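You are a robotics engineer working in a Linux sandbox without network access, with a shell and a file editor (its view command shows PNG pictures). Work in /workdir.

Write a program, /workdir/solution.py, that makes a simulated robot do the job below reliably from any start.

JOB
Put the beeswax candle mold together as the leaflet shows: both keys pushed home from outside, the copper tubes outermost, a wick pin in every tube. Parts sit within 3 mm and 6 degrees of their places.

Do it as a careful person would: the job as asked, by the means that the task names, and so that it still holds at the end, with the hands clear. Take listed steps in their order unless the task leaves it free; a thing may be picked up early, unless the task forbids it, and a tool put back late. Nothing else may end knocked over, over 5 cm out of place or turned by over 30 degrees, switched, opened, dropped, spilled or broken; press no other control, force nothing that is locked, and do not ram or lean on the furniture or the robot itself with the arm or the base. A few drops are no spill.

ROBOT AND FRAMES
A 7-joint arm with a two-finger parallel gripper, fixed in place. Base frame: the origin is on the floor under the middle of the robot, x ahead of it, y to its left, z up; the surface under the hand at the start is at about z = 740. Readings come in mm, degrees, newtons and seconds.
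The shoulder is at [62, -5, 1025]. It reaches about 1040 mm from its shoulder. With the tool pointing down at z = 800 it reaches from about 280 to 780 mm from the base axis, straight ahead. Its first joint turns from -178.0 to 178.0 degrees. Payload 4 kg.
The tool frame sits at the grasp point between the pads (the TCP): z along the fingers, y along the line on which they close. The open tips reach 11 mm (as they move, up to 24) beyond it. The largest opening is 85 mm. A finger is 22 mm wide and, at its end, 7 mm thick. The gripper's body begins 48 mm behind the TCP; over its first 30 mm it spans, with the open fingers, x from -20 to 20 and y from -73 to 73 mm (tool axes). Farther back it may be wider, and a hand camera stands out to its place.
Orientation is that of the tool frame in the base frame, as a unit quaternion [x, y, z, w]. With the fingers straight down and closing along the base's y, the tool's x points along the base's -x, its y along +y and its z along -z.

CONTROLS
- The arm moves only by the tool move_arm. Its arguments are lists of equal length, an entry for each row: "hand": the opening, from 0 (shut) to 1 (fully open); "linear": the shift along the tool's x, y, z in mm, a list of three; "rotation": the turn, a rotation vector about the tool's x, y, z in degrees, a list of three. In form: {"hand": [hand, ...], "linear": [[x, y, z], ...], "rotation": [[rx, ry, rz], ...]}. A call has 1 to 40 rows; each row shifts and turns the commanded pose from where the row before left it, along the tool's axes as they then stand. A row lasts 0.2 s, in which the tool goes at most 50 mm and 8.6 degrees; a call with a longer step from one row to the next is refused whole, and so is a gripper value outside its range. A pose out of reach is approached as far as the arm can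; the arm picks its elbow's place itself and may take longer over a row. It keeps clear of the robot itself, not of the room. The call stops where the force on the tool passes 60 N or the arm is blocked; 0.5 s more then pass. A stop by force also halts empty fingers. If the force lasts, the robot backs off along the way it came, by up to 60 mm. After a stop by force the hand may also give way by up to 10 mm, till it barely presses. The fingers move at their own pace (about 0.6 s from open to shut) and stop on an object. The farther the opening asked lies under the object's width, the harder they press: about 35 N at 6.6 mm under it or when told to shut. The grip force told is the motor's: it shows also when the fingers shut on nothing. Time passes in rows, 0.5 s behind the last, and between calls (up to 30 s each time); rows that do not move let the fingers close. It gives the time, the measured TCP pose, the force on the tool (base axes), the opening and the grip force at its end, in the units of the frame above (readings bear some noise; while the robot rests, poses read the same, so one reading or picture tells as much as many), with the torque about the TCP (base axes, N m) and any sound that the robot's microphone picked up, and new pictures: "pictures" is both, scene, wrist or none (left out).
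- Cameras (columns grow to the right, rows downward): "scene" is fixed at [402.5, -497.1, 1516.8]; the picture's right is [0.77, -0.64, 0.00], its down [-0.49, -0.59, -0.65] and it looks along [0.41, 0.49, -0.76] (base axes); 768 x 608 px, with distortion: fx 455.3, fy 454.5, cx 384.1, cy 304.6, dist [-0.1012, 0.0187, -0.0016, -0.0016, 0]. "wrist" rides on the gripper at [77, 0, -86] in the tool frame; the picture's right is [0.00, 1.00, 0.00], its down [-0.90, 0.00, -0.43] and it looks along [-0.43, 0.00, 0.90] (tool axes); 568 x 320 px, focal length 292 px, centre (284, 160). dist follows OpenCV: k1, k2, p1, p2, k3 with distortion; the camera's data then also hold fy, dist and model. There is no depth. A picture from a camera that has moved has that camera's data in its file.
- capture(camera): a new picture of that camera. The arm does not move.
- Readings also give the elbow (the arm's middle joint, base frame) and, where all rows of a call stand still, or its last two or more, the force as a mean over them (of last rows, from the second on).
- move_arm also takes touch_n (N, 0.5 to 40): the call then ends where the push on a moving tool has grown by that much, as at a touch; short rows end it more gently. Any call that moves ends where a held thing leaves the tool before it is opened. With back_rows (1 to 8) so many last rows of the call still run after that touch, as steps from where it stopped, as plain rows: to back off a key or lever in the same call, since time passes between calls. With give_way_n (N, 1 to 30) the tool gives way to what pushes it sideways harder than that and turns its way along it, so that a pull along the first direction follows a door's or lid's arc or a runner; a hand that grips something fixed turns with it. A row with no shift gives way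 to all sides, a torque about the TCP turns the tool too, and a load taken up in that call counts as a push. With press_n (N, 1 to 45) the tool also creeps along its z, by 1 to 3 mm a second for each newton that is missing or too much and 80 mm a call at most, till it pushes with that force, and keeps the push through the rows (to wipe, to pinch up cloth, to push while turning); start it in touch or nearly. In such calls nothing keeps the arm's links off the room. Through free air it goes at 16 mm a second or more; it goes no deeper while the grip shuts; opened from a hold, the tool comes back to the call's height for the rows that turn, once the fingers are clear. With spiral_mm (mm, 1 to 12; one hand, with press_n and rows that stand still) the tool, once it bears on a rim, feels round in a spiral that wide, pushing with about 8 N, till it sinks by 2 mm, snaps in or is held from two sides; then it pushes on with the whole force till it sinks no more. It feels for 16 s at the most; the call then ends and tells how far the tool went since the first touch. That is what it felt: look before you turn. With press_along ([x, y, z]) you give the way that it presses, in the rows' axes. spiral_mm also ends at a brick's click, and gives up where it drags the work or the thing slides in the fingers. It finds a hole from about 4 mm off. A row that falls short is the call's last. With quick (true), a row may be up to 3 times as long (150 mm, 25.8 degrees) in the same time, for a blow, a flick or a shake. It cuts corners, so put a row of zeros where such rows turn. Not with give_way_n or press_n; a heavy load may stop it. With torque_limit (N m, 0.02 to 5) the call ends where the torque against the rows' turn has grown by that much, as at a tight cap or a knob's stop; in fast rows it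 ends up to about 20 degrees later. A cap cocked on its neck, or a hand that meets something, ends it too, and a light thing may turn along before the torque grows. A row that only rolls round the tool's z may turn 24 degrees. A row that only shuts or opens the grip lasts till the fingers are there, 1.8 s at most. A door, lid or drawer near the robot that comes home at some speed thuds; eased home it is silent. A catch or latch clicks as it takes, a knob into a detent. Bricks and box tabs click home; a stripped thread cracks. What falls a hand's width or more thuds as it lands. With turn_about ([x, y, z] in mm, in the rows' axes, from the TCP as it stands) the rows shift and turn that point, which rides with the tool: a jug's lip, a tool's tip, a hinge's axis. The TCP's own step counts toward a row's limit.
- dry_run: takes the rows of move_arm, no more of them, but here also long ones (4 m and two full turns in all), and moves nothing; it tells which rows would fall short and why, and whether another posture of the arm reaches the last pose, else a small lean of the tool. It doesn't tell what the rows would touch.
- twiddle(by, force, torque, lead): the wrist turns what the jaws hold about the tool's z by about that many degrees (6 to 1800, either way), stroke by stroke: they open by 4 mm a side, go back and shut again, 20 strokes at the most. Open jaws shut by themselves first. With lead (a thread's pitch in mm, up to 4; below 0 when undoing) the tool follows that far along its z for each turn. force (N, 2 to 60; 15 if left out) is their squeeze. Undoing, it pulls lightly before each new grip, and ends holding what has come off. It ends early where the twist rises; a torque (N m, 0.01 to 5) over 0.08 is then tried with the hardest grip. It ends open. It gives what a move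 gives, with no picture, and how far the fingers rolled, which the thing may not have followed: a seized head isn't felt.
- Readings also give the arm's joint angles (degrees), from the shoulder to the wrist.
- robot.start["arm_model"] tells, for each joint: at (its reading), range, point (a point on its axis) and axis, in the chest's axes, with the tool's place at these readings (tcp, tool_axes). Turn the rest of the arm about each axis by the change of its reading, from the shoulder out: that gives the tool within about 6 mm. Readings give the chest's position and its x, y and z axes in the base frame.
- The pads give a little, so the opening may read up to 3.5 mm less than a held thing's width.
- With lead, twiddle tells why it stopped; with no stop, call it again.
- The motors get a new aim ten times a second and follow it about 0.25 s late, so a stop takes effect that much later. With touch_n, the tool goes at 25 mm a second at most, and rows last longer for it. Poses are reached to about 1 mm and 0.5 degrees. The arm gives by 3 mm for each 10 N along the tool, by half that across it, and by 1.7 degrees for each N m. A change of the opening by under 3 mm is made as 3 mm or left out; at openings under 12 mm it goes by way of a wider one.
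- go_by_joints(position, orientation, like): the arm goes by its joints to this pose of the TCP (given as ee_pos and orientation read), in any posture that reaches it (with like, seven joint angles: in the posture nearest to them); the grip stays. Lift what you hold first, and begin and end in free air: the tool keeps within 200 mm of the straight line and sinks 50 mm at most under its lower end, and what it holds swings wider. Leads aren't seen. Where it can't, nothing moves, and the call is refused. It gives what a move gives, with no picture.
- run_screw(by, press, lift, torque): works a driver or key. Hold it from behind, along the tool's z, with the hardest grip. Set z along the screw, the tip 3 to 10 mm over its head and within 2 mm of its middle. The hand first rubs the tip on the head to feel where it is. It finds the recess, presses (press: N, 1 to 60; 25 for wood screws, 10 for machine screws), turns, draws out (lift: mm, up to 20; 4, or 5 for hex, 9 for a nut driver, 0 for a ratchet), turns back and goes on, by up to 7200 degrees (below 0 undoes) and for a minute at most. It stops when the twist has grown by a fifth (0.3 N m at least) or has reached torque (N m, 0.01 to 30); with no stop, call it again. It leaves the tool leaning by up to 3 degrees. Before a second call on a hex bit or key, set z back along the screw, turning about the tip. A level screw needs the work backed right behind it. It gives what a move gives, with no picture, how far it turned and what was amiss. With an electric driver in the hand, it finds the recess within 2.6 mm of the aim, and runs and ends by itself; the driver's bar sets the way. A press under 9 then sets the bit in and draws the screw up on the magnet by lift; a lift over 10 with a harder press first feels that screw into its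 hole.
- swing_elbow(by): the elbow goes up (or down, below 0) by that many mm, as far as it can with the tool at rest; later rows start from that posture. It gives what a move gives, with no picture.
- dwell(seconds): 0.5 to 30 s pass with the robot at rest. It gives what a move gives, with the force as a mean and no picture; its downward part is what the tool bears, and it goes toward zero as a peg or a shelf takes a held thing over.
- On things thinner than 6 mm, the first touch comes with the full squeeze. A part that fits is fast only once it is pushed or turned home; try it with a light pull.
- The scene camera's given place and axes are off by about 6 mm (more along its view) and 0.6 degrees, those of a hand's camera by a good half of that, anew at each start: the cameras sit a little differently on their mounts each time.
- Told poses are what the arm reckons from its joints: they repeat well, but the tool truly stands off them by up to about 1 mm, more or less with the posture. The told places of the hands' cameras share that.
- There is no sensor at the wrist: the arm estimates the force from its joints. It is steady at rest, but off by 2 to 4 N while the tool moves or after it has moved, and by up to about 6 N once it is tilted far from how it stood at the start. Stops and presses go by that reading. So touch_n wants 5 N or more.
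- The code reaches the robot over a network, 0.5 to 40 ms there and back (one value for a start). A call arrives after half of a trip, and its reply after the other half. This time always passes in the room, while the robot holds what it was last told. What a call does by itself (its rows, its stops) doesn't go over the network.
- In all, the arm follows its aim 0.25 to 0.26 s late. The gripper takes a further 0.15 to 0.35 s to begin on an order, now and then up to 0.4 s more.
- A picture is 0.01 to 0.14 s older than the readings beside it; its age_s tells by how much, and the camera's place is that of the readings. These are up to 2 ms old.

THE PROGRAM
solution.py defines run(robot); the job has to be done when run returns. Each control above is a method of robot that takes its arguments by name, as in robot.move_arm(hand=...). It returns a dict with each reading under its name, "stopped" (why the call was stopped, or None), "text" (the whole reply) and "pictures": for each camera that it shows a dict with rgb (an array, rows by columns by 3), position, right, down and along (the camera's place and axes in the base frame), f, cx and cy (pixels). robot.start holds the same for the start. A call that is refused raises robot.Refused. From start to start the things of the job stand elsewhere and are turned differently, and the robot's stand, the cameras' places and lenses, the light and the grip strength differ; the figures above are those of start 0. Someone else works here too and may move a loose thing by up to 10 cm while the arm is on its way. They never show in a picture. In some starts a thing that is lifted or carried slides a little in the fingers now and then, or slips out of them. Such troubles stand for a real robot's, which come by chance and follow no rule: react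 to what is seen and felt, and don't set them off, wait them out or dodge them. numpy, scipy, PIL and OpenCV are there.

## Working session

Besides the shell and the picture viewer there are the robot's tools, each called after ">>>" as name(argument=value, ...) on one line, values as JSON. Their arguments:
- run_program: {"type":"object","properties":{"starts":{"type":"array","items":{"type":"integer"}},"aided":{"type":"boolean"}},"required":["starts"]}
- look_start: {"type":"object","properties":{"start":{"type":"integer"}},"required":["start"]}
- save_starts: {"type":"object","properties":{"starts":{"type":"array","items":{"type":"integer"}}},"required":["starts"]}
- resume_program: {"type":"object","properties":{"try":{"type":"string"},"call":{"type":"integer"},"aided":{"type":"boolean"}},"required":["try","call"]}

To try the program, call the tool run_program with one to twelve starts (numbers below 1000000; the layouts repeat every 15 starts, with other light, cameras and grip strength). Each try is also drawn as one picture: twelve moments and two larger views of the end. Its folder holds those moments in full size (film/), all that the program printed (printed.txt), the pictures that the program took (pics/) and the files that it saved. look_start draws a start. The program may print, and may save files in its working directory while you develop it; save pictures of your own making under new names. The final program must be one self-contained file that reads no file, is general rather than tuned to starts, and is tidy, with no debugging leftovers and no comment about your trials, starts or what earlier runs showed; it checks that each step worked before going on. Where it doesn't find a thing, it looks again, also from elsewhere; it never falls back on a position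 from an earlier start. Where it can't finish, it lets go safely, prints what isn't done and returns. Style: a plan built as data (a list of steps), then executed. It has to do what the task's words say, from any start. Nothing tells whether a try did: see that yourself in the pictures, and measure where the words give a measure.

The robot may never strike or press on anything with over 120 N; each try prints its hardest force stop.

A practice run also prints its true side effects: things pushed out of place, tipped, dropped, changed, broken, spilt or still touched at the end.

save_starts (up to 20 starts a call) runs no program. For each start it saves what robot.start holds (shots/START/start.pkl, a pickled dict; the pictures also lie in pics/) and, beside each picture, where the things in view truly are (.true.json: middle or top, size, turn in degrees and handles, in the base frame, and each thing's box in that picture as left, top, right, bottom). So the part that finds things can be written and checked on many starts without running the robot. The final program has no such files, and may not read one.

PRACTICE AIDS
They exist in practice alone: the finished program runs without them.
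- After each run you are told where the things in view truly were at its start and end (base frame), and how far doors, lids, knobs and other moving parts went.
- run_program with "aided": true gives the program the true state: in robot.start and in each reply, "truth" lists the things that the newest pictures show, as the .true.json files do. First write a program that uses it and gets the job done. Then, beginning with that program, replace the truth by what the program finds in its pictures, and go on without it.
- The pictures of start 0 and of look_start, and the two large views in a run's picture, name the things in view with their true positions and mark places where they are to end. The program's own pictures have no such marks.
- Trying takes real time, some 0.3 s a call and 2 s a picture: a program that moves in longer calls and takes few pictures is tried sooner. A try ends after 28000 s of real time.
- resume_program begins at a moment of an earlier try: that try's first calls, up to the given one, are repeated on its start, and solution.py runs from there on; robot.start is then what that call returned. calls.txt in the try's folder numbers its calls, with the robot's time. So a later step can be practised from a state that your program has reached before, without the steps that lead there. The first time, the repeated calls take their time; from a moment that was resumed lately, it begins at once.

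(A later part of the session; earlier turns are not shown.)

```bash
cd /workdir; cat src/00_head.py src/10_geometry.py src/20_parts.py
```

```text
"""Puts the candle mold together: strip, ends, top, keys, tubes, wick pins.

The hand camera finds the parts by fitting their known shapes to its pictures. Each step of PLAN looks at
its part, picks a grasp that suits both the part and its place, measures the part in the fingers, sets it
in under a force guard and checks the outcome in a new picture. Lengths are in mm, angles in degrees.
"""
import itertools
from collections import Counter
from dataclasses import dataclass
from functools import cached_property, lru_cache

import cv2
import numpy as np
from scipy.ndimage import maximum_filter
from scipy.spatial import ConvexHull, KDTree
from scipy.spatial.transform import Rotation


class Trouble(Exception):
    """Something did not go as meant; the step is tried afresh."""


# ---------------------------------------------------------------- poses

X, Y, Z = np.eye(3)
FAR = 1e4


def unit(v):
    v = np.asarray(v, float)
    return v / np.maximum(np.linalg.norm(v, axis=-1, keepdims=True), 1e-12)


def turn(axis, degrees):
    """Rotation matrix about an axis."""
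    return Rotation.from_rotvec(unit(axis) * np.radians(degrees)).as_matrix()


def rotvec(R):
    return Rotation.from_matrix(R).as_rotvec(degrees=True)


def pose(p=(0, 0, 0), R=np.eye(3)):
    T = np.eye(4)
    T[:3, :3], T[:3, 3] = R, p
    return T


def spin(axis, degrees):
    return pose(R=turn(axis, degrees))


def flat(x, y, z, yaw):
    """Pose of a thing that stands level."""
    return pose((x, y, z), turn(Z, yaw))


def inv(T):
    return pose(-T[:3, :3].T @ T[:3, 3], T[:3, :3].T)


def apply(T, points):
    return np.asarray(points) @ T[:3, :3].T + T[:3, 3]


def shifted(T, by):
    return pose(T[:3, 3] + by, T[:3, :3])


def nudged(T, d):
    """T shifted by d[:3] (mm) and turned about its own origin by d[3:] (radians), in the outer axes."""
    return pose(T[:3, 3] + d[:3], Rotation.from_rotvec(d[3:]).as_matrix() @ T[:3, :3])


def difference(A, B):
    """The nudge that takes B to A."""
    return np.r_[A[:3, 3] - B[:3, 3], np.radians(rotvec(A[:3, :3] @ B[:3, :3].T))]


def heading(v):
    return np.degrees(np.arctan2(v[1], v[0]))


def angle(a, b):
    return np.degrees(np.arccos(np.clip(np.vecdot(unit(a), unit(b)), -1, 1)))


def wrap(degrees):
    return (degrees + 180) % 360 - 180


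def align(a, b):
    """The smallest rotation that takes direction a to direction b."""
    axis = np.cross(a, b)
    if np.linalg.norm(axis) < 1e-9:
        axis = np.cross(a, X if abs(unit(a)[0]) < 0.9 else Y)
    return turn(axis, angle(a, b))


# ---------------------------------------------------------------- shapes

def box(x, y, z):
    """Corners of a box; each argument is a range, or a full size about zero."""
    spans = [(-s / 2, s / 2) if np.isscalar(s) else s for s in (x, y, z)]
    return np.array(list(itertools.product(*spans)), float)


def ring(radius, z, x=0.0, y=0.0, sides=20):
    a = np.arange(sides) * 2 * np.pi / sides
    return np.column_stack([x + radius * np.cos(a), y + radius * np.sin(a), np.full(sides, float(z))])


def lathe(*profile):
    """Corners of a convex turned body from (radius, z) pairs."""
    return np.vstack([ring(r, z) for r, z in profile])


def rectangle(dx, dy, z, x=0.0, y=0.0):
    return np.array([(x + a * dx / 2, y + b * dy / 2, z) for a, b in ((-1, -1), (1, -1), (1, 1), (-1, 1))], float)


class Solid:
    """A convex body: its corners, its faces as planes, and its edges."""

    def __init__(self, corners):
        hull = ConvexHull(corners)
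        self.corners = hull.points[hull.vertices]
        planes = hull.equations[np.unique(hull.equations.round(4) + 0.0, axis=0, return_index=True)[1]]
        self.normals, self.offsets = planes[:, :3], planes[:, 3]
        self.centre = (self.corners.min(0) + self.corners.max(0)) / 2
        self.radius = np.linalg.norm(self.corners - self.centre, axis=1).max()
        self.facets = [(hull.points[s], e[:3]) for s, e in zip(hull.simplices, hull.equations)]
        self.edges = []
        for i, (simplex, neighbours) in enumerate(zip(hull.simplices, hull.neighbors)):
            for k, j in enumerate(neighbours):
                n1, n2 = hull.equations[i, :3], hull.equations[j, :3]
                if j > i and n1 @ n2 < 0.9999:
                    self.edges.append((*hull.points[np.delete(simplex, k)], n1, n2))

    def distance(self, points):
        """Signed distance, understated beside edges and corners."""
        return (points @ self.normals.T + self.offsets).max(-1)

    def hides(self, points, eye):
        """Which of the points lie behind this body as seen from the eye."""
        at_point = points @ self.normals.T + self.offsets + 0.25
        at_eye = self.normals @ eye + self.offsets + 0.25
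        with np.errstate(divide="ignore", invalid="ignore"):
            cut = at_point / (at_point - at_eye)
        enter = np.where(at_point > 0, np.where(at_eye > 0, 2.0, cut), 0.0).max(1)
        leave = np.where((at_eye > 0) & (at_point <= 0), cut, 1.0).min(1)
        return enter < leave


class Shape:
    """Convex pieces, each with a material, and the rims of their holes (corners, normal of the face)."""

    def __init__(self, pieces, rims=(), step=4.0):
        self.solids = [Solid(corners) for _, corners in pieces]
        self.materials = [material for material, _ in pieces]
        self.corners = np.vstack([s.corners for s in self.solids])
        self.radius = np.linalg.norm(self.corners, axis=1).max()
        self.rims = [(np.asarray(corners, float), np.asarray(normal, float)) for corners, normal in rims]
        self.step = step

    def distance(self, points):
        return np.min([s.distance(points) for s in self.solids], axis=0)

    def lowest(self, T):
        return apply(T, self.corners)[:, 2].min()

    @cached_property
    def outline(self):
        """Points along all edges: place, tangent, the normals on both sides, and whether it is a crease."""
        rows = []
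        edges = [(e, s) for s in self.solids for e in s.edges]
        edges += [((a, b, n, n), None) for c, n in self.rims for a, b in zip(c, np.roll(c, -1, 0))]
        for (a, b, n1, n2), solid in edges:
            count = max(1, int(np.linalg.norm(b - a) / self.step))
            points = a + np.outer((np.arange(count) + 0.5) / count, b - a)
            others = [s for s in self.solids if s is not solid]
            covered = np.zeros(count, int)
            if solid is not None and others:
                probes = points + 0.3 * unit([n1 + n2, n1 - n2, n2 - n1])[:, None]
                covered = (np.min([s.distance(probes) for s in others], axis=0) < 0).sum(0)
            crease = solid is None or n1 @ n2 < 0.8
            rows += [np.r_[p, unit(b - a), n1, n2, crease] for p in points[covered == 0]]
            for p in points[(covered == 2) & crease]:
                buried = min(s.distance(p + 0.3 * unit(n1 - n2)) for s in others) < 0
                side, floor = (n2, -n1) if buried else (n1, -n2)
                rows.append(np.r_[p, unit(b - a), side, floor, True])
        rows = np.array(rows)
        return rows[:, :3], rows[:, 3:6], rows[:, 6:9], rows[:, 9:12], rows[:, 12] > 0

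    @cached_property
    def skin(self):
        """Points spread evenly over the surface, just under it: place, normal and material."""
        facets = [(c, n, m) for s, m in zip(self.solids, self.materials) for c, n in s.facets]
        corners, normals, materials = (np.array(column) for column in zip(*facets))
        area = np.linalg.norm(np.cross(corners[:, 1] - corners[:, 0], corners[:, 2] - corners[:, 0]), axis=1)
        random = np.random.default_rng(0)
        i = random.choice(len(area), 600, p=area / area.sum())
        points = np.einsum("ij,ijk->ik", random.dirichlet(np.ones(3), len(i)), corners[i])
        keep = self.distance(points + 0.3 * normals[i]) > 0
        for rim, _ in self.rims:
            keep &= ((points < rim.min(0) - 0.5) | (points > rim.max(0) + 0.5)).any(1)
        return (points - 0.8 * normals[i])[keep], normals[i][keep], materials[i][keep]

    @cached_property
    def cloud(self):
        """Points all over the surface, about one and a half steps apart, with the corners."""
        points = []
        for corners, _ in (facet for solid in self.solids for facet in solid.facets):
            count = int(np.linalg.norm(corners - np.roll(corners, 1, 0), axis=1).max() / self.step) + 1
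            i, j = np.triu_indices(count + 1)
            points.append(np.column_stack([i, j - i, count - j]) @ corners / count)
        points = np.vstack(points)
        thinned = np.unique(np.floor(points / (1.5 * self.step)), axis=0, return_index=True)[1]
        return np.vstack([self.corners, points[thinned]]).astype(np.float32)


# ---------------------------------------------------------------- the things of the job

TABLE = 740.0
TALLEST = 145.0
FLOORS = [TABLE + height for height in (4, 24, 50, 114)]
END_X = 118.0
TUBE_X = (np.arange(6) - 2.5) * 32.0
RACK_HOLES = [(x, y) for x in (-105.0, -40.0) for y in (-70.0, 0.0, 70.0)]
SOCKETS = [(-5.0, -72.0), (95.0, -72.0)]
TRAY_HEIGHT = 8.0
RACK_HEIGHT = 43.6
KNOB, ROD_TIP = 45 * Z, -55.5 * Z

# Where parts can wait: on which carrier, at which poses on it, and from what height they are lowered there.
TUBE_HOMES = ("rack", [pose((x, y, 62)) for x, y in RACK_HOLES], 46)
HOMES = {"pewter": TUBE_HOMES, "copper": TUBE_HOMES,
         "pin": ("rack", [pose((x, y, 63.2)) for x in (40, 105) for y in (-70, 0, 70)], 60),
         "end": ("tray", [flat(x, y, 75.5, 90) for x, y in SOCKETS], 28),
         "strip": ("tray", [pose((x, y, 18)) for x, y in ((0, 15), (40, -8))], 20),
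         "top": ("tray", [pose((0, -5, 15)), pose((0, 67, 23.5))], 24)}


def tube_shape(metal):
    return Shape([(metal, lathe((14.2, 54), (14.2, 40))), (metal, lathe((11.1, 40), (9.35, -38), (3.55, -54)))],
                 [(ring(10.1, 54), Z)], step=3.0)


def pin_shape():
    fin = np.vstack([box(17, 2.4, (26, 30.5)), rectangle(6, 2.4, 19)])
    cross = [("brass", c @ turn(Z, a)) for a in (0, 90) for c in (box(26, 2.4, (30.5, 33)), fin)]
    return Shape([("red", lathe((5.6, 55.5), (7.4, 52.3), (7.4, 33))),
                  ("steel", np.vstack([ring(1.55, z, sides=12) for z in (ROD_TIP[2], 30.5)]))] + cross, step=2.5)


def end_shape():
    hole = np.array([(0, -5.7, 38.4), (0, 5.7, 38.4), (0, 5.7, 51.1), (0, -5.7, 51.1)])
    return Shape([("wood", box(14, 56, (-49.5, 25))),
                  ("wood", np.vstack([box(14, 36, (25, 62.5)), rectangle(9, 28, 67)])),
                  ("wood", np.vstack([box(14, 36, (-63, -49.5)), rectangle(9, 30, -67)]))],
                 [(hole + 7 * s * X, s * X) for s in (-1, 1)], step=3.0)


SHAPES = {
    "base": Shape([("wood", box(290, 90, 24))],
                  [(rectangle(197.8, 31.7, 12), Z)] + [(rectangle(15.2, 37.2, 12, s * END_X), Z) for s in (-1, 1)]),
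    "strip": Shape([("rubber", box(196, 30, 20))], [(ring(9.7, 10, x), Z) for x in TUBE_X]),
    "end": end_shape(),
    "top": Shape([("wood", box(290, 56, 14))],
                 [(c, s * Z) for s in (-1, 1) for c in [ring(11.8, 7 * s, x) for x in TUBE_X]
                  + [rectangle(15.4, 37.4, 7 * s, x) for x in (-END_X, END_X)]]),
    "key": Shape([("cream", box((2, 24), 18, (-10, 9.6))),
                  ("cream", np.vstack([box((-18, 2), 10.3, (-10, 1.1)), box((-24, -23), 6, (-8, -1))]))], step=2.0),
    "pewter": tube_shape("pewter"),
    "copper": tube_shape("copper"),
    "pin": pin_shape(),
    "tray": Shape([("slate", box(299.5, 209.5, (0, TRAY_HEIGHT)))]
                  + [("pine", box(60, 38, (8, 26)) + (x, y, 0)) for x, y in SOCKETS]
                  + [("pine", box(8, 60, (8, 16.5)) + (x, 67, 0)) for x in (-96, 96)], step=6.0),
    "rack": Shape([("slate", box(279.5, 209.5, (0, TRAY_HEIGHT))),
                   ("pine", box((-130, -15), 190, (8, RACK_HEIGHT))), ("pine", box((20, 125), 190, (8, 58)))],
                  [(ring(11.3, RACK_HEIGHT, x, y, 12), Z) for x, y in RACK_HOLES], step=6.0),
    "leaflet": Shape([("white", box((0, 3), 410, (0, 298)) @ turn(Y, 30).T + (-94, 0, 1.5)),
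                      ("white", box(188, 410, (0, 2)))], step=10.0),
    "pan": Shape([("laundry", np.vstack([ring(radius, z, x, y, 12) for radius, z in ((32, 0), (35, 74))
                                         for x, y, _ in rectangle(160, 220, 0)]))], step=10.0),
}

# The ways each thing can rest, as turns from upright; things that stay where they are only stand level.
UPRIGHT = np.eye(3)
STANCES = {"strip": [UPRIGHT, turn(X, 90)], "top": [UPRIGHT], "end": [UPRIGHT, turn(Y, 90)],
           "key": [UPRIGHT, turn(X, 90), turn(X, -90), turn(Y, -16) @ turn(X, 180), turn(Y, 90)],
           "pewter": [UPRIGHT, turn(Y, 25), turn(Y, 86.5), turn(Y, 180)], "pin": [UPRIGHT, turn(Y, 98) @ turn(Z, 45)]}
STANCES["copper"] = STANCES["pewter"]
ROUND = ("pewter", "copper", "pin")
INVENTORY = {"base": 1, "leaflet": 1, "pan": 1, "rack": 1, "top": 1, "end": 2, "strip": 1, "tray": 1,
             "pin": 6, "pewter": 4, "copper": 2, "key": 2}
LARGE = list(INVENTORY)[:8]
SCENERY = ("leaflet", "pan")
CARRIERS = ("rack", "tray")
HALF_TURN = [np.eye(4), spin(Z, 180)]
SYMMETRY = {"base": HALF_TURN, "strip": HALF_TURN, "top": HALF_TURN, "end": HALF_TURN, "pan": HALF_TURN,
            "pin": [spin(Z, a) for a in range(0, 360, 90)]}

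# Poses in which a thing looks much the same, and which a search therefore tries as well.
LOOKALIKES = {"strip": [pose((x, 0, 0)) for x in (-32, 32)], "top": [pose((x, 0, 0)) for x in (-32, 32)],
              "pewter": [spin(Y, 173)], "copper": [spin(Y, 173)], "key": [spin(X, a) for a in (90, 180, 270)]}

# Ranges of red over green, blue over green and brightness, as logarithms and relative to the table's.
COLOURS = {"table": ((-0.04, 0.07), (-0.25, 0.08), (-0.5, 0.3)), "pine": ((-0.03, 0.25), (-1.8, -0.07), (-1.3, 0.2)),
           "cream": ((-0.16, 0.1), (-0.6, 0.27), (-1.0, 0.5)), "wood": ((0.27, 0.95), (-1.6, 0.2), (-2.4, -0.2)),
           "copper": ((0.2, 0.95), (-2.2, 0.1), (-2.4, 0.2)), "red": ((0.8, 2.0), (-1.6, 0.6), (-1.5, 0.0)),
           "pewter": ((-0.55, -0.05), (0.1, 0.85), (-1.55, 0.4)), "slate": ((-0.55, 0.05), (0.2, 0.9), (-2.4, -0.45)),
           "rubber": ((-0.06, 0.45), (0.1, 0.9), (-2.7, -1.35)), "white": ((-0.4, -0.06), (0.17, 0.7), (-0.8, 0.5)),
           "laundry": ((-1.8, -0.05), (-0.4, 0.7), (-1.6, 0.5))}


def apart(kind, poses, T):
    """How far any corner of a thing at each of these poses is from where T puts it, symmetry allowed for."""
    corners = SHAPES[kind].corners
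    marks = box(*np.column_stack([corners.min(0), corners.max(0)])) * ((0, 0, 1) if kind in ROUND else 1)
    placed = marks @ poses[..., :3, :3].mT + poses[..., None, :3, 3]
    return np.min([np.linalg.norm(placed - apply(T @ S, marks), axis=-1).max(-1)
                   for S in SYMMETRY.get(kind, [np.eye(4)])], axis=0)


@dataclass(eq=False)
class Thing:
    kind: str
    pose: np.ndarray
    place: np.ndarray = None  # its pose relative to the base, once it belongs to the mold
    astray: bool = False  # it has fallen, and lies only somewhere near its pose

    @property
    def shape(self):
        return SHAPES[self.kind]

    @property
    def body(self):
        return self.shape, self.pose


# ---------------------------------------------------------------- the hand

def tip_reach(width):
    """How far the finger tips stand beyond the TCP at this opening."""
    return np.sqrt(57.15 ** 2 - (width / 2 - 4.9) ** 2) - 32.6


@lru_cache(maxsize=None)
def finger_shape(width):
    """Both fingers in the tool frame at an opening in whole mm."""
    def link(half, *outline):
        return np.array([(x, y, z) for x in (-half, half) for y, z in outline], float)

    y, z = width / 2, tip_reach(width)
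    elbow = 54 + 0.2 * width
    finger = [link(11, (y, z - 38), (y, z - 3), (y + 7, z - 3), (y + 7, z - 38)),
              link(8, (y, z - 3), (y, z), (y + 7, z), (y + 7, z - 3)),
              link(8, (y + 7, z - 42), (y + 7, z - 6.5), (y + 13.5, z - 6.5), (y + 13.5, z - 42)),
              link(14, (y + 1, z - 38), (y + 15, z - 38), (y + 32, z - 46), (y + 32, z - 58), (y + 1, z - 54)),
              link(14, (y + 19, z - 52), (y + 32, z - 48), (elbow + 2, -64), (elbow, -88), (30, -92)),
              link(20, (y + 1, z - 42), (y + 14, z - 42), (22, -80), (5, -80))]
    return Shape([("hand", c * (1, s, 1)) for c in finger for s in (-1, 1)])


WRIST = Shape([("hand", c) for c in (
    box(40, 84, (-80, -52)), lathe((42, -76), (44, -140)), lathe((48, -140), (50, -360)),
    box((66, 106), 40, (-122, -86)), box((40, 100), 96, (-200, -122)), box((-76, -40), 44, (-140, -88)))], step=8.0)
```

```bash
cd /workdir; cat src/40_arm.py src/50_plan.py
```

```text
# ---------------------------------------------------------------- the arm

DOWN = np.diag([1.0, -1.0, -1.0])
FULL_WIDTH = 85.0


def pointing(z, yaw):
    """Tool orientation with the fingers along z, leant there from straight down with the tool's x at this yaw."""
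    return align(-Z, z) @ turn(Z, yaw) @ DOWN


class Kinematics:
    """Judges tool poses by the arm's posture with its elbow straight up."""

    def __init__(self, start):
        model = start["arm_model"]
        chest = pose(start["chest position"], np.array(start["chest axes"]).T)
        points = apply(chest, model["point"] + [model["tcp"]])
        self.shoulder = np.r_[points[0, :2], points[1, 2]]
        self.upper, self.fore, self.hand = np.linalg.norm(points[[3, 5, 7]] - points[[1, 3, 5]], axis=1)
        self.limits = np.array(model["range"])[[3, 5, 6], 1]

    def elbow(self, T):
        """The wrist's spare reach, and the upper arm and the forearm as vectors."""
        to_wrist = T[..., :3, 3] - self.hand * T[..., :3, 2] - self.shoulder
        far, out = np.linalg.norm(to_wrist, axis=-1, keepdims=True), unit(to_wrist)
        spare = self.upper + self.fore - far[..., 0]
        far = np.clip(far, self.upper - self.fore + 1, self.upper + self.fore - 1)
        along = (far ** 2 + self.upper ** 2 - self.fore ** 2) / (2 * far)
        upper = along * out + np.sqrt(self.upper ** 2 - along ** 2) * unit(Z - out[..., 2:] * out)
        return spare, upper, far * out - upper

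    def posture(self, T):
        """The wrist's spare reach, and the angles of the elbow, the wrist's bend and the wrist's roll."""
        spare, upper, forearm = self.elbow(T)
        hinge = np.cross(T[..., :3, 2], forearm)
        roll = heading([np.vecdot(hinge, T[..., :3, 1]), -np.vecdot(hinge, T[..., :3, 0])])
        return spare, angle(upper, forearm), angle(forearm, T[..., :3, 2]), roll

    def room(self, T):
        """How far the pose is from the nearest limit, counting a degree as a mm; below zero it is out of reach."""
        spare, elbow, bend, roll = self.posture(T)
        return np.min([spare - 8, bend - 14, self.limits[0] - 6 - elbow, self.limits[1] - 6 - bend,
                       self.limits[2] - 3 - np.abs(roll)], axis=0)

    def yaw(self, T):
        """The tool's yaw, counted so that it runs on smoothly over the wrist's whole roll."""
        level = align(T[:3, 2], -Z) @ T[:3, 0]
        about = heading(T[:3, 3] - self.shoulder) + self.posture(T)[3]
        return about + wrap(heading(level) - about)

    def line(self, A, B, step=40.0):
        """Poses from just after A to B, a row apart, that never roll the wrist through its stop."""
        a, b = self.yaw(A), self.yaw(B)
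        turning = abs(b - a) + angle(A[:3, 2], B[:3, 2])
        count = int(max(np.linalg.norm(B[:3, 3] - A[:3, 3]) / step, turning / 7.5)) + 1
        return [pose(A[:3, 3] + u * (B[:3, 3] - A[:3, 3]),
                     pointing((1 - u) * A[:3, 2] + u * B[:3, 2], a + u * (b - a)))
                for u in np.arange(1, count + 1) / count]


class Arm:
    """Moves the tool through poses given in the base frame."""

    def __init__(self, robot):
        self.robot = robot
        self.kinematics = Kinematics(robot.start)
        self.read(robot.start)
        self.aim = self.tool
        self.opening = min(self.width, FULL_WIDTH)

    def read(self, reply):
        self.reply = reply
        self.tool = pose(reply["ee_pos"], Rotation.from_quat(reply["orientation"]).as_matrix())
        self.width = reply["width"]
        self.force = np.array(reply["contact_force"])

    def call(self, control, **arguments):
        try:
            self.read(getattr(self.robot, control)(**arguments))
        except self.robot.Refused as refusal:
            raise Trouble(f"{control} was refused: {refusal}") from refusal

    def follow(self, poses, settle=0, picture=False, **options):
        """One row for each pose, then some at rest. Returns why the arm stopped early, or None."""
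        poses = list(poses)
        poses += [poses[-1] if poses else self.aim] * settle
        while poses:
            batch, poses = poses[:40], poses[40:]
            rows = [inv(a) @ b for a, b in zip([self.aim] + batch, batch)]
            self.call("move_arm", hand=[float(self.opening / FULL_WIDTH)] * len(rows),
                      linear=[r[:3, 3].tolist() for r in rows], rotation=[rotvec(r[:3, :3]).tolist() for r in rows],
                      pictures="wrist" if picture and not poses else "none", **options)
            error = difference(self.tool, batch[-1])
            if self.reply["stopped"] or np.linalg.norm(error[:3]) > 6:
                self.aim = self.tool
                return self.reply["stopped"] or "fell short"
            self.aim = nudged(batch[-1], error * (0.5 if settle else 0.0))
        return None

    def move(self, *targets, step=40.0, **options):
        poses = []
        for a, b in zip((self.aim,) + targets, targets):
            poses += self.kinematics.line(a, b, step)
        return self.follow(poses, **options)

    def grip(self, opening):
        self.opening = float(np.clip(opening, 0, FULL_WIDTH))
        self.follow([self.aim])

    def raise_elbow(self):
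        """Swings the elbow back up where it has drifted down to one side."""
        sag = (self.kinematics.shoulder + self.kinematics.elbow(self.tool)[1])[2] - self.reply["elbow"][2]
        if sag > 40:
            self.call("swing_elbow", by=float(sag))
            self.aim = self.tool

    @property
    def wound(self):
        """Whether the first joint has swung far round from the hand's side, toward its stop."""
        return abs(self.reply["joint angles"][0] - heading(self.tool[:3, 3])) > 80

    def unwind(self, T):
        """Goes to a high, free pose by the joints, into the posture with the elbow up."""
        like = [float(heading(T[:3, 3])), 20.0, 0.0, 85.0, 0.0, 60.0, float(self.kinematics.posture(T)[3])]
        self.call("go_by_joints", position=T[:3, 3].tolist(), like=like,
                  orientation=Rotation.from_matrix(T[:3, :3]).as_quat().tolist())
        self.aim = self.tool


# ---------------------------------------------------------------- planning

FREE = 25.0


def clearance(shape, poses, bodies, table):
    """For each pose, the shape's distance from the bodies and the table, up to FREE."""
    poses = np.float32(poses).reshape(-1, 4, 4)
    points = poses[:, :3, :3] @ shape.cloud.T + poses[:, :3, 3:]
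    lows, highs = points.min(2), points.max(2)
    gaps = np.minimum(lows[:, 2] - table, FREE)
    for other, T in bodies:
        corners = apply(T, other.corners)
        low, high = corners.min(0) - FREE, corners.max(0) + FREE
        for k in np.flatnonzero(((lows < high) & (highs > low)).all(1)):
            near = points[k].T[((points[k].T > low) & (points[k].T < high)).all(1)]
            gaps[k] = other.distance(apply(inv(T), near)).min(initial=gaps[k])
    return gaps


class Planner:
    """Finds poses and ways for the hand among the things on the table."""

    def __init__(self, kinematics, things, table):
        self.kinematics, self.things, self.table = kinematics, things, table

    def bodies(self, *without):
        return [thing.body for thing in self.things if thing not in without]

    def gap(self, poses, width, bodies, load=None):
        """For each tool pose, the room round the hand and its load (a shape and its pose in the hand)."""
        gaps = [clearance(finger_shape(round(width)), poses, bodies, self.table),
                clearance(WRIST, poses, bodies, self.table) - 5]
        if load:
            gaps.append(clearance(load[0], np.array(poses) @ load[1], bodies, self.table))
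        return np.min(gaps, axis=0)

    def within_reach(self, T):
        """The pose, or else the nearest one in reach that lies level with it toward or away from the robot."""
        outward = unit((T[:3, 3] - self.kinematics.shoulder) * (1, 1, 0))
        tries = (shifted(T, outward * sign * by) for by in range(0, 200, 10) for sign in (-1, 1))
        return next((U for U in tries if self.kinematics.room(U) > 0), T)

    def route(self, A, B, width, bodies, load=None):
        """The waypoints of the lowest clear way from A to B."""
        def raised(T, height):
            return self.within_reach(shifted(T, (height - T[2, 3]) * Z)) if height > T[2, 3] + 1 else T

        middle = (A[:3, 3] + B[:3, 3]) / 2
        hub = pose(np.r_[500 * unit(middle[:2]), 1060], pointing(-Z, (self.kinematics.yaw(A) + self.kinematics.yaw(B)) / 2))
        heights = np.arange(min(A[2, 3], B[2, 3]), max(A[2, 3], B[2, 3], 1100) + 30, 30)
        ways = [[raised(A, h), raised(B, h), B] for h in heights]
        ways += [[raised(A, h), hub, raised(B, h), B] for h in heights[::2]]
        needed = min(15, self.gap([A, B], width, bodies, load).min() - 1.5)
        best = (-np.inf, None)
        for way_points in ways:
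            poses = [T for a, b in zip([A] + way_points, way_points) for T in self.kinematics.line(a, b, 16)]
            far = np.array([min(np.linalg.norm((T - end)[:3, 3]) for end in (A, B)) for T in poses])
            spare = min(self.kinematics.room(np.array(poses)).min() / 4 + 1.5,
                        (self.gap(poses, width, bodies, load) - np.minimum(needed + far / 4, 18)).min())
            if spare >= 0:
                return way_points
            best = max(best, (spare, way_points), key=lambda pair: pair[0])
        if best[0] < -10:
            raise Trouble("no clear way for the hand")
        return best[1]

    def free_spots(self, thing, table_top):
        """Points on the table that are well in reach and far from the other things and from the edge, best first."""
        points = grid((300, -500), (760, 700), 20).reshape(-1, 3) + self.table * Z
        taken = KDTree(np.vstack([apply(T, shape.cloud)[:, :2] for shape, T in self.bodies(thing)]))
        room = np.minimum(taken.query(points[:, :2])[0], -table_top.distance(points) - 25)
        merit = np.minimum(room, thing.shape.radius + 50) - np.abs(np.linalg.norm(points[:, :2], axis=1) - 530) / 6
        spots = []
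        for point in points[np.argsort(-merit)]:
            if len(spots) < 3 and all(np.linalg.norm(point - spot) > 90 for spot in spots):
                spots.append(point)
        return spots

    def viewpoint(self, points, distance, like, view, bodies, load=None, seen_from=(), side=None):
        """A tool pose near `like` whose camera shows the points well, and from elsewhere than those eyes did.
        `view` is any picture taken with the hand as it is now; `side` is a wished direction toward the camera."""
        centre, camera = points.mean(0), inv(view.tool) @ view.camera
        cover = view.cover([], load)
        sight = camera[:3, :3] @ unit([0, -0.14, 1])
        directions = [Z] + [turn(Z, a) @ turn(Y, lean) @ Z for lean in (18, 36) for a in range(0, 360, 45)]
        options = []
        for direction in directions:
            eye = centre + distance * direction
            open_to = np.ones(len(points), bool)
            for shape, T in bodies:
                if np.linalg.norm(np.cross(T[:3, 3] - centre, direction)) < shape.radius + np.ptp(points, axis=0).max():
                    for solid in shape.solids:
                        open_to &= ~solid.hides(apply(inv(T), points), apply(inv(T), eye))
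            cost = sum(max(0, 40 - angle(direction, other - centre)) / 40 for other in seen_from)
            cost += 0 if side is None else angle(direction, side) / 25
            for yaw in heading(like[:3, 0]) + np.arange(0, 360, 30):
                R = pointing(-Z, yaw)
                R = align(R @ sight, -direction) @ R
                T = pose(eye - R @ camera[:3, 3], R)
                if angle(R[:, 2], -Z) < 52 and self.kinematics.room(T) > 10:
                    shown = (view.seen(apply(view.tool @ inv(T), points), cover)[0] & open_to).mean()
                    turning = abs(self.kinematics.yaw(T) - self.kinematics.yaw(like)) + angle(R[:, 2], like[:3, 2])
                    options.append((cost - 3 * shown + turning / 250, T))
        for _, T in sorted(options, key=lambda option: option[0]):
            if self.gap([T], view.width, bodies, load)[0] > 17:
                return T
        if distance > 450:
            raise Trouble("no place to look from")
        return self.viewpoint(points, distance + 50, like, view, bodies, load, seen_from, side)
```

```bash
cd /workdir; cat src/55_grasp.py src/60_sight.py
```

```text
# ---------------------------------------------------------------- grasps

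@dataclass(eq=False)
class Pinch:
    """Where the pads can close on a part: about a point, along an axis, with the tips so far beyond it."""
    centre: tuple
    axis: np.ndarray
    width: float
    depths: tuple
    cost: float = 0.0


TUBE_PINCHES = [Pinch((0, 0, 47), Y, 28.4, (5, 8, 2, -1)), Pinch((0, 0, 24), Y, 21.5, (5, 2), 1.0),
                Pinch((0, 0, 0), Y, 20.4, (5, 2), 1.0), Pinch((0, 0, -26), Y, 19.2, (4, 1), 1.2)]
PINCHES = {
    "strip": [Pinch((x, 0, 4), Y, 30, (4, 7, 2), abs(x) / 50) for x in (0, -16, 16, -32, 32, -64, 64)],
    "end": [Pinch((0, 0, 48), X, 14, (14, 6)), Pinch((0, 0, 48), Y, 36, (14, 6, 2, -1), 0.3),
            Pinch((0, 0, 0), Y, 56, (4,), 1.0)],
    "top": [Pinch((x, 0, 0), Y, 56, (8, 5, 2, -1), abs(x) / 25) for x in (0, -20, 20, -40, 40, -80, 80, -120, 120)]
    + [Pinch((x, 0, 0), turn(X, a) @ Y, 57.7, (5, 3), 3 + abs(x) / 25) for x in (0, -40, 40, -80, 80) for a in (-14, 14)],
    "key": [Pinch((16.5, 0, 0), Y, 18, (7, 4, 1)), Pinch((20, 0, 0), Y, 18, (7, 4, 1), 0.5),
            Pinch((14, 0, 0), Z, 19.6, (6, 3), 0.5), Pinch((0, 0, -4.5), X, 48, (4, 0), 1.0)],
    "pewter": TUBE_PINCHES, "copper": TUBE_PINCHES,
    "pin": [Pinch((0, 0, 45), turn(Z, a) @ Y, 14.8, (9, 5, 2), abs(a) / 200) for a in (0, -22.5, 22.5, 45)],
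}
MARGINS = (10.0, 6.0, 3.5)
APPROACH = 45.0
STEEPEST = 80.0


@lru_cache(maxsize=None)
def holds(kind, grain):
    """All ways in which the hand fits round a part: the cost, the pinch, and the tool's pose in the part's frame."""
    found, body = [], [(SHAPES[kind], np.eye(4))]
    for pinch in PINCHES[kind]:
        first = -Z if pinch.axis @ Z == 0 else X
        for y, pitch, (rank, depth) in itertools.product((pinch.axis, -pinch.axis), range(0, 360, grain), enumerate(pinch.depths)):
            z = turn(y, pitch) @ first
            tool = pose(pinch.centre - z * (tip_reach(pinch.width) - depth), np.column_stack([np.cross(y, z), y, z]))
            if min(clearance(shape, tool, body, -FAR)[0] for shape in (finger_shape(round(pinch.width + 4)), WRIST)) > 1:
                end_on = kind in ROUND and angle(tool[:3, :3] @ (-77, 0, 103), -Z) < 25
                found.append((pinch.cost + 0.25 * rank + 0.8 * end_on, pinch, tool))
    return found


def equivalents(kind, T, grain):
    """The turns of a part at T about its own origin that change nothing."""
    if kind not in ("pewter", "copper"):
        return SYMMETRY.get(kind, [np.eye(4)])
    level = heading(T[2, :2]) if T[2, 2] < 0.99 else 0.0
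    return [spin(Z, level + a) for a in range(0, 360, grain)]


def backward(tool):
    """The way in which the hand comes and goes: as nearly upward as the pads allow."""
    return unit(Z - tool[2, 1] * tool[:3, 1])


@dataclass(eq=False)
class Place:
    """Where a part is to go: its pose on a carrier (or on the table), the start of its last straight way there
    in its own axes, and by how much it may be let go early on that way."""
    carrier: Thing
    local: np.ndarray
    entry: np.ndarray
    early: float = 0.0

    @property
    def pose(self):
        return self.carrier.pose @ self.local if self.carrier else self.local

    @property
    def way(self):
        return self.pose[:3, :3] @ self.entry


@dataclass(eq=False)
class Dock:
    """The hand at one end of a move: the part's equivalent turn there, the opening, and how early it lets go."""
    cost: float
    twist: np.ndarray
    opening: float
    early: float


@dataclass(eq=False)
class Grasp:
    cost: float
    pinch: Pinch
    hold: np.ndarray
    take: Dock
    place: Place


def resting(T):
    """The place from which a part that lies at T is lifted."""
    return Place(None, T, 60 * T[2, :3])


class Berth:
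    """Judges the ways in which the hand can be at a place with a part, among the other things: in steps of
    `grain` degrees, and keeping `least` mm clear."""

    def __init__(self, planner, thing, place, grain=15, least=1.2):
        self.planner, self.kind, self.place, self.grain, self.least = planner, thing.kind, place, grain, least
        self.bodies = planner.bodies(thing)
        self.twists = np.array(equivalents(thing.kind, place.pose, grain))
        self.options, self.docks = {}, {}

    def ranked(self, tool):
        """The part's equivalent turns that put the tool in reach and not too aslant, cheapest first."""
        key, kinematics = tool.tobytes(), self.planner.kinematics
        if key not in self.options:
            poses = self.place.pose @ self.twists @ tool
            cost = (np.degrees(np.arccos(np.clip(-poses[:, 2, 2], -1, 1))) / 30) ** 2 + (poses[:, 2, 1] / 0.3) ** 2
            room = kinematics.room(poses)
            cost += np.maximum(0, 30 - room) / 40 + np.abs(kinematics.posture(poses)[3]) / 400
            good = (room > 0) & (-poses[:, 2, 2] > np.cos(np.radians(STEEPEST)))
            self.options[key] = [(cost[i], self.twists[i]) for i in np.argsort(cost) if good[i]]
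        return self.options[key]

    def dock(self, tool, width):
        """The cheapest of those turns that leaves room for the hand, both holding and open, or None."""
        key, gap, way = tool.tobytes(), self.planner.gap, self.place.way
        if key in self.docks:
            return self.docks[key]
        best = None
        for (cost, twist), short in itertools.product(self.ranked(tool), sorted({0, self.place.early / 2, self.place.early})):
            cost += 0.06 * short
            if best and cost >= best.cost:
                continue
            T = shifted(self.place.pose @ twist @ tool, unit(way) * short)
            holding = [shifted(T, way * share) for share in (0.3, 0.6, 1)]
            leaving = [shifted(T, backward(T) * by) for by in (0, 10, 25, APPROACH)]
            shut = gap([T], width, self.bodies)[0]
            if shut < self.least or self.planner.kinematics.room(np.array([holding[-1], leaving[-1]])).min() < 0:
                continue
            shut = min(shut, gap(holding, width, self.bodies).min())
            for rank, margin in enumerate(MARGINS):
                opening = min(width + 2 * margin, FULL_WIDTH)
                spare = min(shut, gap(leaving, opening, self.bodies).min())
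                total = cost + 0.25 * rank + 0.12 * max(0, 4 - spare)
                if spare >= self.least and (not best or total < best.cost):
                    best = Dock(total, twist, opening, short)
                if spare >= min(shut, 4):
                    break
        self.docks[key] = best
        return best


def best_grasp(source, goal=None):
    """The best way to take a part from one berth and to set it down in another, or None."""
    ends, best = [source, goal] if goal else [source], None
    options = [(cost + sum(end.ranked(tool)[0][0] for end in ends), cost, pinch, tool)
               for cost, pinch, tool in holds(source.kind, source.grain) if all(end.ranked(tool) for end in ends)]
    for bound, cost, pinch, tool in sorted(options, key=lambda option: option[0]):
        if best and bound >= best.cost:
            break
        if all(end.dock(tool, pinch.width) for end in ends):
            docks = [end.dock(tool, pinch.width) for end in ends]
            cost += sum(dock.cost for dock in docks)
            if not best or cost < best.cost:
                best = Grasp(cost, pinch, inv(tool), docks[0], goal and goal.place)
    return best


def pusher(planner, thing, way, distance):
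    """A tool pose with the shut fingers just behind a part, from which they can push it that far, or None."""
    middle, others = thing.pose[:3, 3], planner.bodies(thing)
    behind = middle + way * (((apply(thing.pose, thing.shape.corners) - middle) @ way).min() - 22)
    directions = [-Z] + [turn(Z, heading(way) + a) @ turn(Y, lean) @ -Z for lean in (10, 20, 35) for a in range(0, 360, 45)]
    best, floor = (-np.inf, None), max(TABLE, thing.shape.lowest(thing.pose))
    for z, yaw, height in itertools.product(directions, range(0, 360, 90), (3, 6, 9)):
        tool = pose(behind - tip_reach(0) * z, pointing(z, heading(way) + yaw))
        tool = shifted(tool, (floor + height - finger_shape(0).lowest(tool)) * Z)
        path = np.array([shifted(tool, by * way + rise * Z) for by in np.linspace(0, distance + 10, 8) for rise in (0, APPROACH)])
        cost = height / 6 + angle(z, -Z) / 30
        if 5 - cost > best[0] and planner.kinematics.room(path).min() > 0 and planner.gap([tool], 0, planner.bodies())[0] > 1:
            gap = planner.gap(path, 0, others).min()
            if gap > 1 and min(gap, 5) - cost > best[0]:
                best = min(gap, 5) - cost, tool
    return best[1]


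def best_push(planner, thing, table_top):
    """The shortest push that brings a part to where it can be grasped: the tool's pose and the shift, or None."""
    T = thing.pose @ equivalents(thing.kind, thing.pose, 15)[0]
    ways = [unit(sign * axis * (1, 1, 0)) for axis in T[:3, :3].T for sign in (1, -1) if abs(axis[2]) < 0.5]
    inside = max(table_top.distance(T[:3, 3]) + 10, -60)
    for distance, way in itertools.product((40, 70, 100, 140), ways):
        path = [shifted(T, by * way + 2 * Z) for by in range(10, distance + 1, 5)]
        if clearance(thing.shape, path, planner.bodies(thing), -FAR).min() > -2 and table_top.distance(path[-1][:3, 3]) < inside:
            graspable = best_grasp(Berth(planner, thing, resting(shifted(T, distance * way)), least=2))
            tool = pusher(planner, thing, way, distance) if graspable else None
            if tool is not None:
                return tool, distance * way
    return None


# ---------------------------------------------------------------- looking

HIGH = 1080.0
SURVEY = [(470, 540, 22), (470, 290, 22), (470, 40, 22), (470, -230, 22),
          (580, -330, 40), (580, -60, 40), (580, 200, 40), (560, 450, 40)]  # x, y and outward lean of the tool


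class Bench:
    """The robot at its table: what it knows of the things there, and how it moves and looks among them."""

    def __init__(self, robot):
        self.arm = Arm(robot)
        self.things, self.mount = [], [np.eye(4)]
        self.planner = Planner(self.arm.kinematics, self.things, TABLE)
        self.bodies = self.planner.bodies
        self.held = self.hold = self.view = self.table_top = None

    def one(self, kind):
        return next((thing for thing in self.things if thing.kind == kind), None)

    def homes(self, kind):
        """The places that the rack or the tray has for parts of a kind."""
        carrier, poses, height = HOMES.get(kind, (None, [], 0))
        return [Place(self.one(carrier), local, height * Z, height / 4) for local in poses if self.one(carrier)]

    @property
    def load(self):
        return self.held and (self.held.shape, self.hold)

    def picture(self):
        reply = self.arm.reply
        if "wrist" not in (reply.get("pictures") or {}):
            self.arm.follow([], settle=1, picture=True)
        self.view = View(self.arm.reply["pictures"]["wrist"], self.arm.tool, self.arm.width, self.mount)
        return self.view

    def go(self, T):
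        """Takes the hand to a pose by a clear way and returns the picture from there."""
        self.arm.raise_elbow()
        way_points = self.planner.route(self.arm.aim, T, self.arm.width, self.bodies(self.held), self.load)
        stop = self.arm.move(*way_points, step=30 if self.held else 40, settle=2, picture=True)
        if stop:
            raise Trouble(f"the arm stopped on its way: {stop}")
        return self.picture()

    def rise(self):
        """Lifts the hand high above everything on the table."""
        self.arm.move(self.planner.within_reach(shifted(self.arm.aim, max(0, HIGH - self.arm.aim[2, 3]) * Z)))

    def straighten(self):
        """Brings an arm that has wound itself up back into its usual posture."""
        if self.arm.wound:
            self.rise()
            self.arm.unwind(pose((*500 * unit(self.arm.aim[:2, 3]), HIGH), pointing(-Z, heading(self.arm.aim[:3, 3]))))

    def look(self, points, distance, without=(), like=None, seen_from=(), side=None):
        return self.go(self.planner.viewpoint(
            points, distance, self.arm.aim if like is None else like, self.view, self.bodies(self.held, *without),
            self.load, [view.camera[:3, 3] for view in seen_from], side))

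    def look_round(self, thing, distance, sides):
        """Pictures of a level thing and the ground round it, from the sides at these angles to its x axis."""
        points = apply(thing.pose, thing.shape.skin[0][:60] * (1.3, 1.3, 1))
        return [self.look(points, distance, self.things, side=thing.pose[:3, :3] @ turn(Z, a) @ turn(Y, 30) @ Z)
                for a in sides]

    def overview(self):
        """Pictures of the whole table from high above."""
        poses = [pose((x, y, HIGH), pointing(turn(Z, y / 20) @ turn(Y, -lean) @ -Z, y / 20)) for x, y, lean in SURVEY]
        self.rise()
        self.arm.unwind(poses[0])
        views = []
        for T in poses:
            self.arm.move(T, settle=2, picture=True)
            views.append(self.picture())
        return views

    def looks(self, views, *without):
        """The views with their covers, for a study of the things that are left out of these."""
        bodies, load = self.bodies(self.held, *without), None if self.held in without else self.load
        return [(view, view.cover(bodies, load)) for view in views]

    def find(self, kind, views, area, floors, count, without=(), hints=(), anywhere=False):
        """Searches the pictures for things of a kind: anywhere, or only where no other part shows."""
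        others = [thing for thing in self.things if thing is not self.held and thing not in without]
        scenery = [thing.body for thing in others if thing.kind in SCENERY]
        parts = [thing.body for thing in others if kind in STANCES and thing.kind not in CARRIERS and not anywhere]
        looks = [(view, cover * view.clear_of(scenery, 8) * view.clear_of(parts, 2))
                 for view, cover in self.looks(views, *without)]
        return search(kind, looks, [thing.body for thing in others], area, floors, count, hints)

    def take_stock(self, kinds, views):
        """Lists the things of these kinds afresh, as far as they are not part of the mold."""
        known = list(self.things)
        self.things[:] = self.mold
        for kind in kinds:
            missing = INVENTORY[kind] - sum(thing.kind == kind for thing in self.things)
            hints = [thing.pose for thing in known if thing.kind == kind] + [home.pose for home in self.homes(kind)]
            if missing:
                found = self.find(kind, views, self.table_top, [TABLE + 4 * (kind in STANCES)], missing, hints=hints)
                self.things += [Thing(kind, T) for _, T in found]

    def survey(self):
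        """Looks the whole table over."""
        views = self.overview()
        self.table_top = table_top([(view, view.cover([])) for view in views], TABLE)
        self.take_stock(("base", "leaflet"), views)
        if not self.one("base"):
            raise Trouble("the base is not to be seen")
        self.planner.table = TABLE + TALLEST
        try:
            views += self.look_round(self.one("base"), 300, (0, 90, 180, 270))
            self.fit_mold(views, 2 * (12, 10, 8, 8, 6, 6, 4, 4, 3, 3, 2, 2, 1.5, 1.5), self.mount)
            self.take_stock(LARGE, views)
            for thing in filter(None, map(self.one, CARRIERS)):
                views += self.look_round(thing, 350, (0, 90, 180, 270))
        finally:
            self.planner.table = TABLE
        self.take_stock(INVENTORY, views)

    @property
    def mold(self):
        return [thing for thing in self.things if thing.kind == "base" or thing.place is not None]

    def move_mold(self, T):
        for thing in self.mold:
            thing.pose = flat(*T[:2, 3], TABLE + 12, heading(T[:3, 0])) @ (np.eye(4) if thing.place is None else thing.place)

    def fit_mold(self, views, reaches=(8, 6, 4, 3, 2, 1.5, 1.5), mount=None, belief=LEVEL):
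        """Corrects the mold's place from its wooden parts and tells how well the pictures bear it out."""
        base = self.one("base")
        self.move_mold(base.pose)
        frame = [thing for thing in self.mold if thing.kind in ("base", "end", "top")]
        members = [(thing.shape, inv(base.pose) @ thing.pose, self.looks(views, thing)) for thing in frame]
        T = fit(base.pose, members, belief, reaches, mount)
        self.move_mold(T)
        return max(quality(shape, T @ place, looks) for shape, place, looks in members)
```

```bash
cd /workdir; cat src/65_hand.py
```

```text
# ---------------------------------------------------------------- taking and setting down

TOUCH = 8.0
PUSH = 20.0
FINE = (6, 4, 3, 2, 1.5, 1.5)
SEEN = {"pin": 0.3}
RETRY_OFFSETS = [(0, 0), (0, 0), (1.2, 0), (-1.2, 0), (0, 1.2), (0, -1.2)]


def seen_enough(kind, score):
    return score > SEEN.get(kind, 0.45)


def column(centre, radius):
    return Solid(lathe((radius, 0), (radius, 2000)) + centre * (1, 1, 0))


class Hand(Bench):
    """Finds single parts again, takes them and sets them down."""

    def study(self, thing, views, starts, belief=stiffness(3, 5)):
        """How well the pictures bear out the thing near the best of these poses, and its pose there."""
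        looks = self.looks(views, thing)
        fits = [fit_part(thing.kind, T, looks, belief, FINE) for T in starts]
        return max(((quality(thing.shape, T, looks), T) for T in fits), key=lambda pair: pair[0])

    def close_looks(self, thing, count=2, further=0, like=None):
        marks, distance = apply(thing.pose, thing.shape.skin[0][:40]), max(190, 1.8 * thing.shape.radius) + further
        views, without = [], self.mold if thing.kind == "base" else [thing]
        for _ in range(count):
            views.append(self.look(marks, distance, without, like, views))
        return views

    def sighted(self, thing, views, radius, floors):
        """Whether the pictures show a loose part within a radius of where it was; notes its pose if so."""
        score, T = self.study(thing, views, [thing.pose])
        if score < 0.7 or apart(thing.kind, T, thing.pose) > 4:
            area = column(thing.pose[:3, 3], radius)
            starts = [U for anywhere in (False, True)
                      for _, U in self.find(thing.kind, views, area, floors, 1, [thing], [T], anywhere)]
            score, T = self.study(thing, views, [T, *starts])
        self.score = score
        if seen_enough(thing.kind, score):
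            thing.pose = T
        return seen_enough(thing.kind, score)

    def locate(self, thing):
        """Looks at a loose part from close by; if it has gone from there, looks round for it."""
        def close_by():
            return self.sighted(thing, self.close_looks(thing), 20, [thing.shape.lowest(thing.pose)])

        self.straighten()
        if not thing.astray and close_by():
            return
        thing.astray = False
        if not (self.sighted(thing, self.close_looks(thing, 3, 170), 170, FLOORS) and close_by()):
            self.things.remove(thing)
            raise Trouble(f"the {thing.kind} is not where it was")

    def check_mold(self, views):
        """Corrects the mold's place from these pictures; if it has gone from there, looks round for it."""
        base = self.one("base")
        before = base.pose
        if self.fit_mold(views) > 0.4:
            return
        self.move_mold(before)
        views = self.close_looks(base, 3, 130)
        found = self.find("base", views, column(before[:3, 3], 170), [TABLE], 1, self.mold, [before])
        if found:
            self.move_mold(min((found[0][1] @ twist for twist in HALF_TURN), key=lambda T: angle(T[:3, 0], before[:3, 0])))
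            self.fit_mold(views)
            self.fit_mold(self.close_looks(base))
        raise Trouble("the mold was not where it had been")

    def pick(self, thing, grasp):
        thing.pose = thing.pose @ grasp.take.twist
        tool = thing.pose @ inv(grasp.hold)
        self.arm.grip(grasp.take.opening)
        view = self.go(shifted(tool, APPROACH * backward(tool)))
        score, T = self.study(thing, [view], [thing.pose], stiffness((0.5, 0.5, 0.15), 0.5))
        if not seen_enough(thing.kind, 1.6 * score) or apart(thing.kind, T, thing.pose) > 4:
            raise Trouble(f"the {thing.kind} has moved")
        thing.pose, tool = T, T @ inv(grasp.hold)
        if self.arm.move(tool, step=6, settle=1, touch_n=TOUCH):
            raise Trouble(f"the fingers met something on their way to the {thing.kind}")
        self.arm.grip(grasp.pinch.width - 10)
        if abs(self.arm.width - grasp.pinch.width + 1) > 4:
            raise Trouble(f"the fingers did not close on the {thing.kind}")
        self.held, self.hold, self.pinch = thing, grasp.hold, grasp.pinch
        rises = [shifted(thing.pose, by * Z) for by in range(20, 130, 10)]
        free = clearance(thing.shape, rises, self.bodies(thing), TABLE) > 12
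        lifted = self.planner.within_reach(rises[np.argmax(free) if free.any() else -1] @ inv(self.hold))
        self.arm.move(shifted(self.arm.aim, 12 * Z), lifted, step=12, settle=2, picture=True)
        self.check_hold(self.picture())

    def shove(self, thing, tool, shift):
        """Pushes a part along with the shut fingers."""
        way, slack = unit(shift), clearance(finger_shape(0), tool, [thing.body], -FAR)[0]
        self.arm.grip(0)
        self.go(shifted(tool, APPROACH * Z))
        self.arm.move(tool, shifted(tool, shift + slack * way), step=5, settle=1, touch_n=TOUCH)
        thing.pose = shifted(thing.pose, way * max(0, (self.arm.tool - tool)[:3, 3] @ way - slack))
        self.arm.move(shifted(self.arm.aim, -4 * way), shifted(self.arm.aim, -4 * way + APPROACH * Z), step=12, picture=True)
        self.picture()

    def check_hold(self, view):
        """Measures how the part sits in the fingers; a slip is believed only where it fits clearly better.
        A pin's pitch is left alone, for its rod mirrors the things round it."""
        thing, pitches = self.held, self.held.kind != "pin"
        self.check_grip()
        pivot = view.tool @ pose(apply(self.hold, self.pinch.centre))
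        member = (thing.shape, inv(pivot) @ view.tool @ self.hold, self.looks([view], thing))
        starts = [(pivot, (0.4, 0.15, 0.15), 0.8) if pitches else (pivot, (0.05, 0.15, 0.15), 0.01)]
        if pitches:
            slips = np.array([shifted(pivot, -by * backward(view.tool)) @ spin(Y, a)
                              for by in range(0, 16, 3) for a in range(-40, 41, 4)])
            likely = slips[np.argsort(-likeness(thing.shape, slips @ member[1], member[2]))[:3]]
            starts += [(T, (1, 0.3, 1), 3) for T in (pivot, *likely)]
        fits = [fit(T, [member], stiffness(shift, (0.2, pitch, 0.2), view.tool[:3, :3]), FINE) for T, shift, pitch in starts]
        moves = np.array([difference(T, pivot) for T in fits]) * (1, 1, 1, 20, 20, 20)
        fits = [T @ member[1] for T in fits]
        scores = [quality(thing.shape, T, member[2]) - min(0.14, 0.03 * np.linalg.norm(move)) for T, move in zip(fits, moves)]
        self.scores = scores
        thing.pose = fits[np.argmax(scores)]
        self.hold = inv(view.tool) @ thing.pose

    def check_rod(self):
        """Measures the held pin's pitch from where its rod is seen to end against the bare table."""
        spot = self.planner.free_spots(self.held, self.table_top)[0]
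        view = self.go(self.planner.within_reach(shifted(self.arm.aim, spot + 40 * Z - apply(self.arm.aim @ self.hold, ROD_TIP))))
        pivot = pose(apply(self.hold, KNOB))
        holds = [pivot @ spin(Y, a) @ inv(pivot) @ self.hold for a in sorted(np.arange(-45, 45, 0.5), key=abs)]
        knob, *tips = view.project(apply(view.tool, [pivot[:3, 3]] + [apply(hold, ROD_TIP) for hold in holds]))[0]
        way = 1 if tips[0][1] > knob[1] + 30 else -1
        end = view.ridge_end(knob + (0, 38 * way), way)
        self.hold = holds[np.argmin(np.abs(np.clip(np.round(tips)[:, 1], 0, view.size[1] - 1) - end))]

    def check_grip(self):
        if self.held and self.arm.width < self.pinch.width - 6:
            thing, self.held = self.held, None
            thing.pose, thing.astray = pose((*(self.arm.tool @ self.hold)[:2, 3], TABLE + 20)), True
            raise Trouble(f"the {thing.kind} slipped out of the fingers")

    def dock_at(self, place):
        return Berth(self.planner, self.held, place, 5, 0.2).dock(inv(self.hold), self.pinch.width)

    def put(self, place):
        """Sets the held part in its place under a force guard, trying again a little aside if it meets a rim."""
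        dock, in_mold = self.dock_at(place), place.carrier is self.one("base")

        def goal(share):
            short = unit(place.way) * dock.early
            return shifted(place.pose @ dock.twist @ inv(self.hold), short + share * (place.way - short))

        fresh = in_mold and self.held.shape.radius > 90
        if fresh:
            self.check_mold(self.close_looks(place.carrier, 1, like=goal(1)))
        view = self.go(goal(1))
        for offset in RETRY_OFFSETS:
            for _ in range(3):
                self.check_hold(view)
                if not self.check_carrier(place.carrier, view) and not fresh:
                    self.check_mold(self.close_looks(place.carrier))
                    fresh = True
                error = difference(goal(1), self.arm.tool)
                if np.linalg.norm(error[:3]) + 100 * np.linalg.norm(error[3:]) < 3:
                    break
                dock = self.dock_at(place)
                if not dock:
                    raise Trouble(f"the {self.held.kind} has turned in the fingers")
                view = self.go(goal(1))
            inward = -unit(place.way)
            aside = place.pose[:3, :3] @ align(Z, place.entry) @ (*offset, 0)
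            self.arm.move(shifted(goal(0.8), aside), shifted(goal(0), aside + inward), step=6, settle=1, touch_n=TOUCH)
            self.check_grip()
            short = (goal(0) - self.arm.tool)[:3, 3] @ inward
            self.after_insert(short, inward, goal(0))
            if short + dock.early < place.early + 2.5:
                return self.release(dock.opening, place.pose @ dock.twist)
            self.arm.move(shifted(self.arm.aim, -inward * (np.linalg.norm(place.way) - dock.early - short)),
                          step=10, settle=2, picture=True)
            view = self.picture()
            if self.held.kind == "pin":
                self.check_rod()
                view = self.view
        raise Trouble(f"the {self.held.kind} does not go in")

    def check_carrier(self, carrier, view):
        """Corrects the place of the mold or the rack from the picture taken just above it.
        False if the picture shows too little of the mold for that."""
        belief = stiffness((0.5, 0.5, 0.1), (0.05, 0.05, 0.2))
        if carrier is self.one("base"):
            before = carrier.pose
            if self.fit_mold([view], (4, 3, 2, 1.5, 1.5), belief=belief) < 0.3:
                self.move_mold(before)
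                return False
        elif carrier:
            carrier.pose = self.study(carrier, [view], [carrier.pose], belief)[1]
        return True

    def after_insert(self, *a):
        pass

    def release(self, opening, T):
        self.held.pose, self.held = T, None
        self.arm.grip(opening)
        self.back_off()

    def back_off(self):
        self.arm.move(shifted(self.arm.aim, APPROACH * backward(self.arm.aim)), step=12, picture=True)
        self.picture()
```

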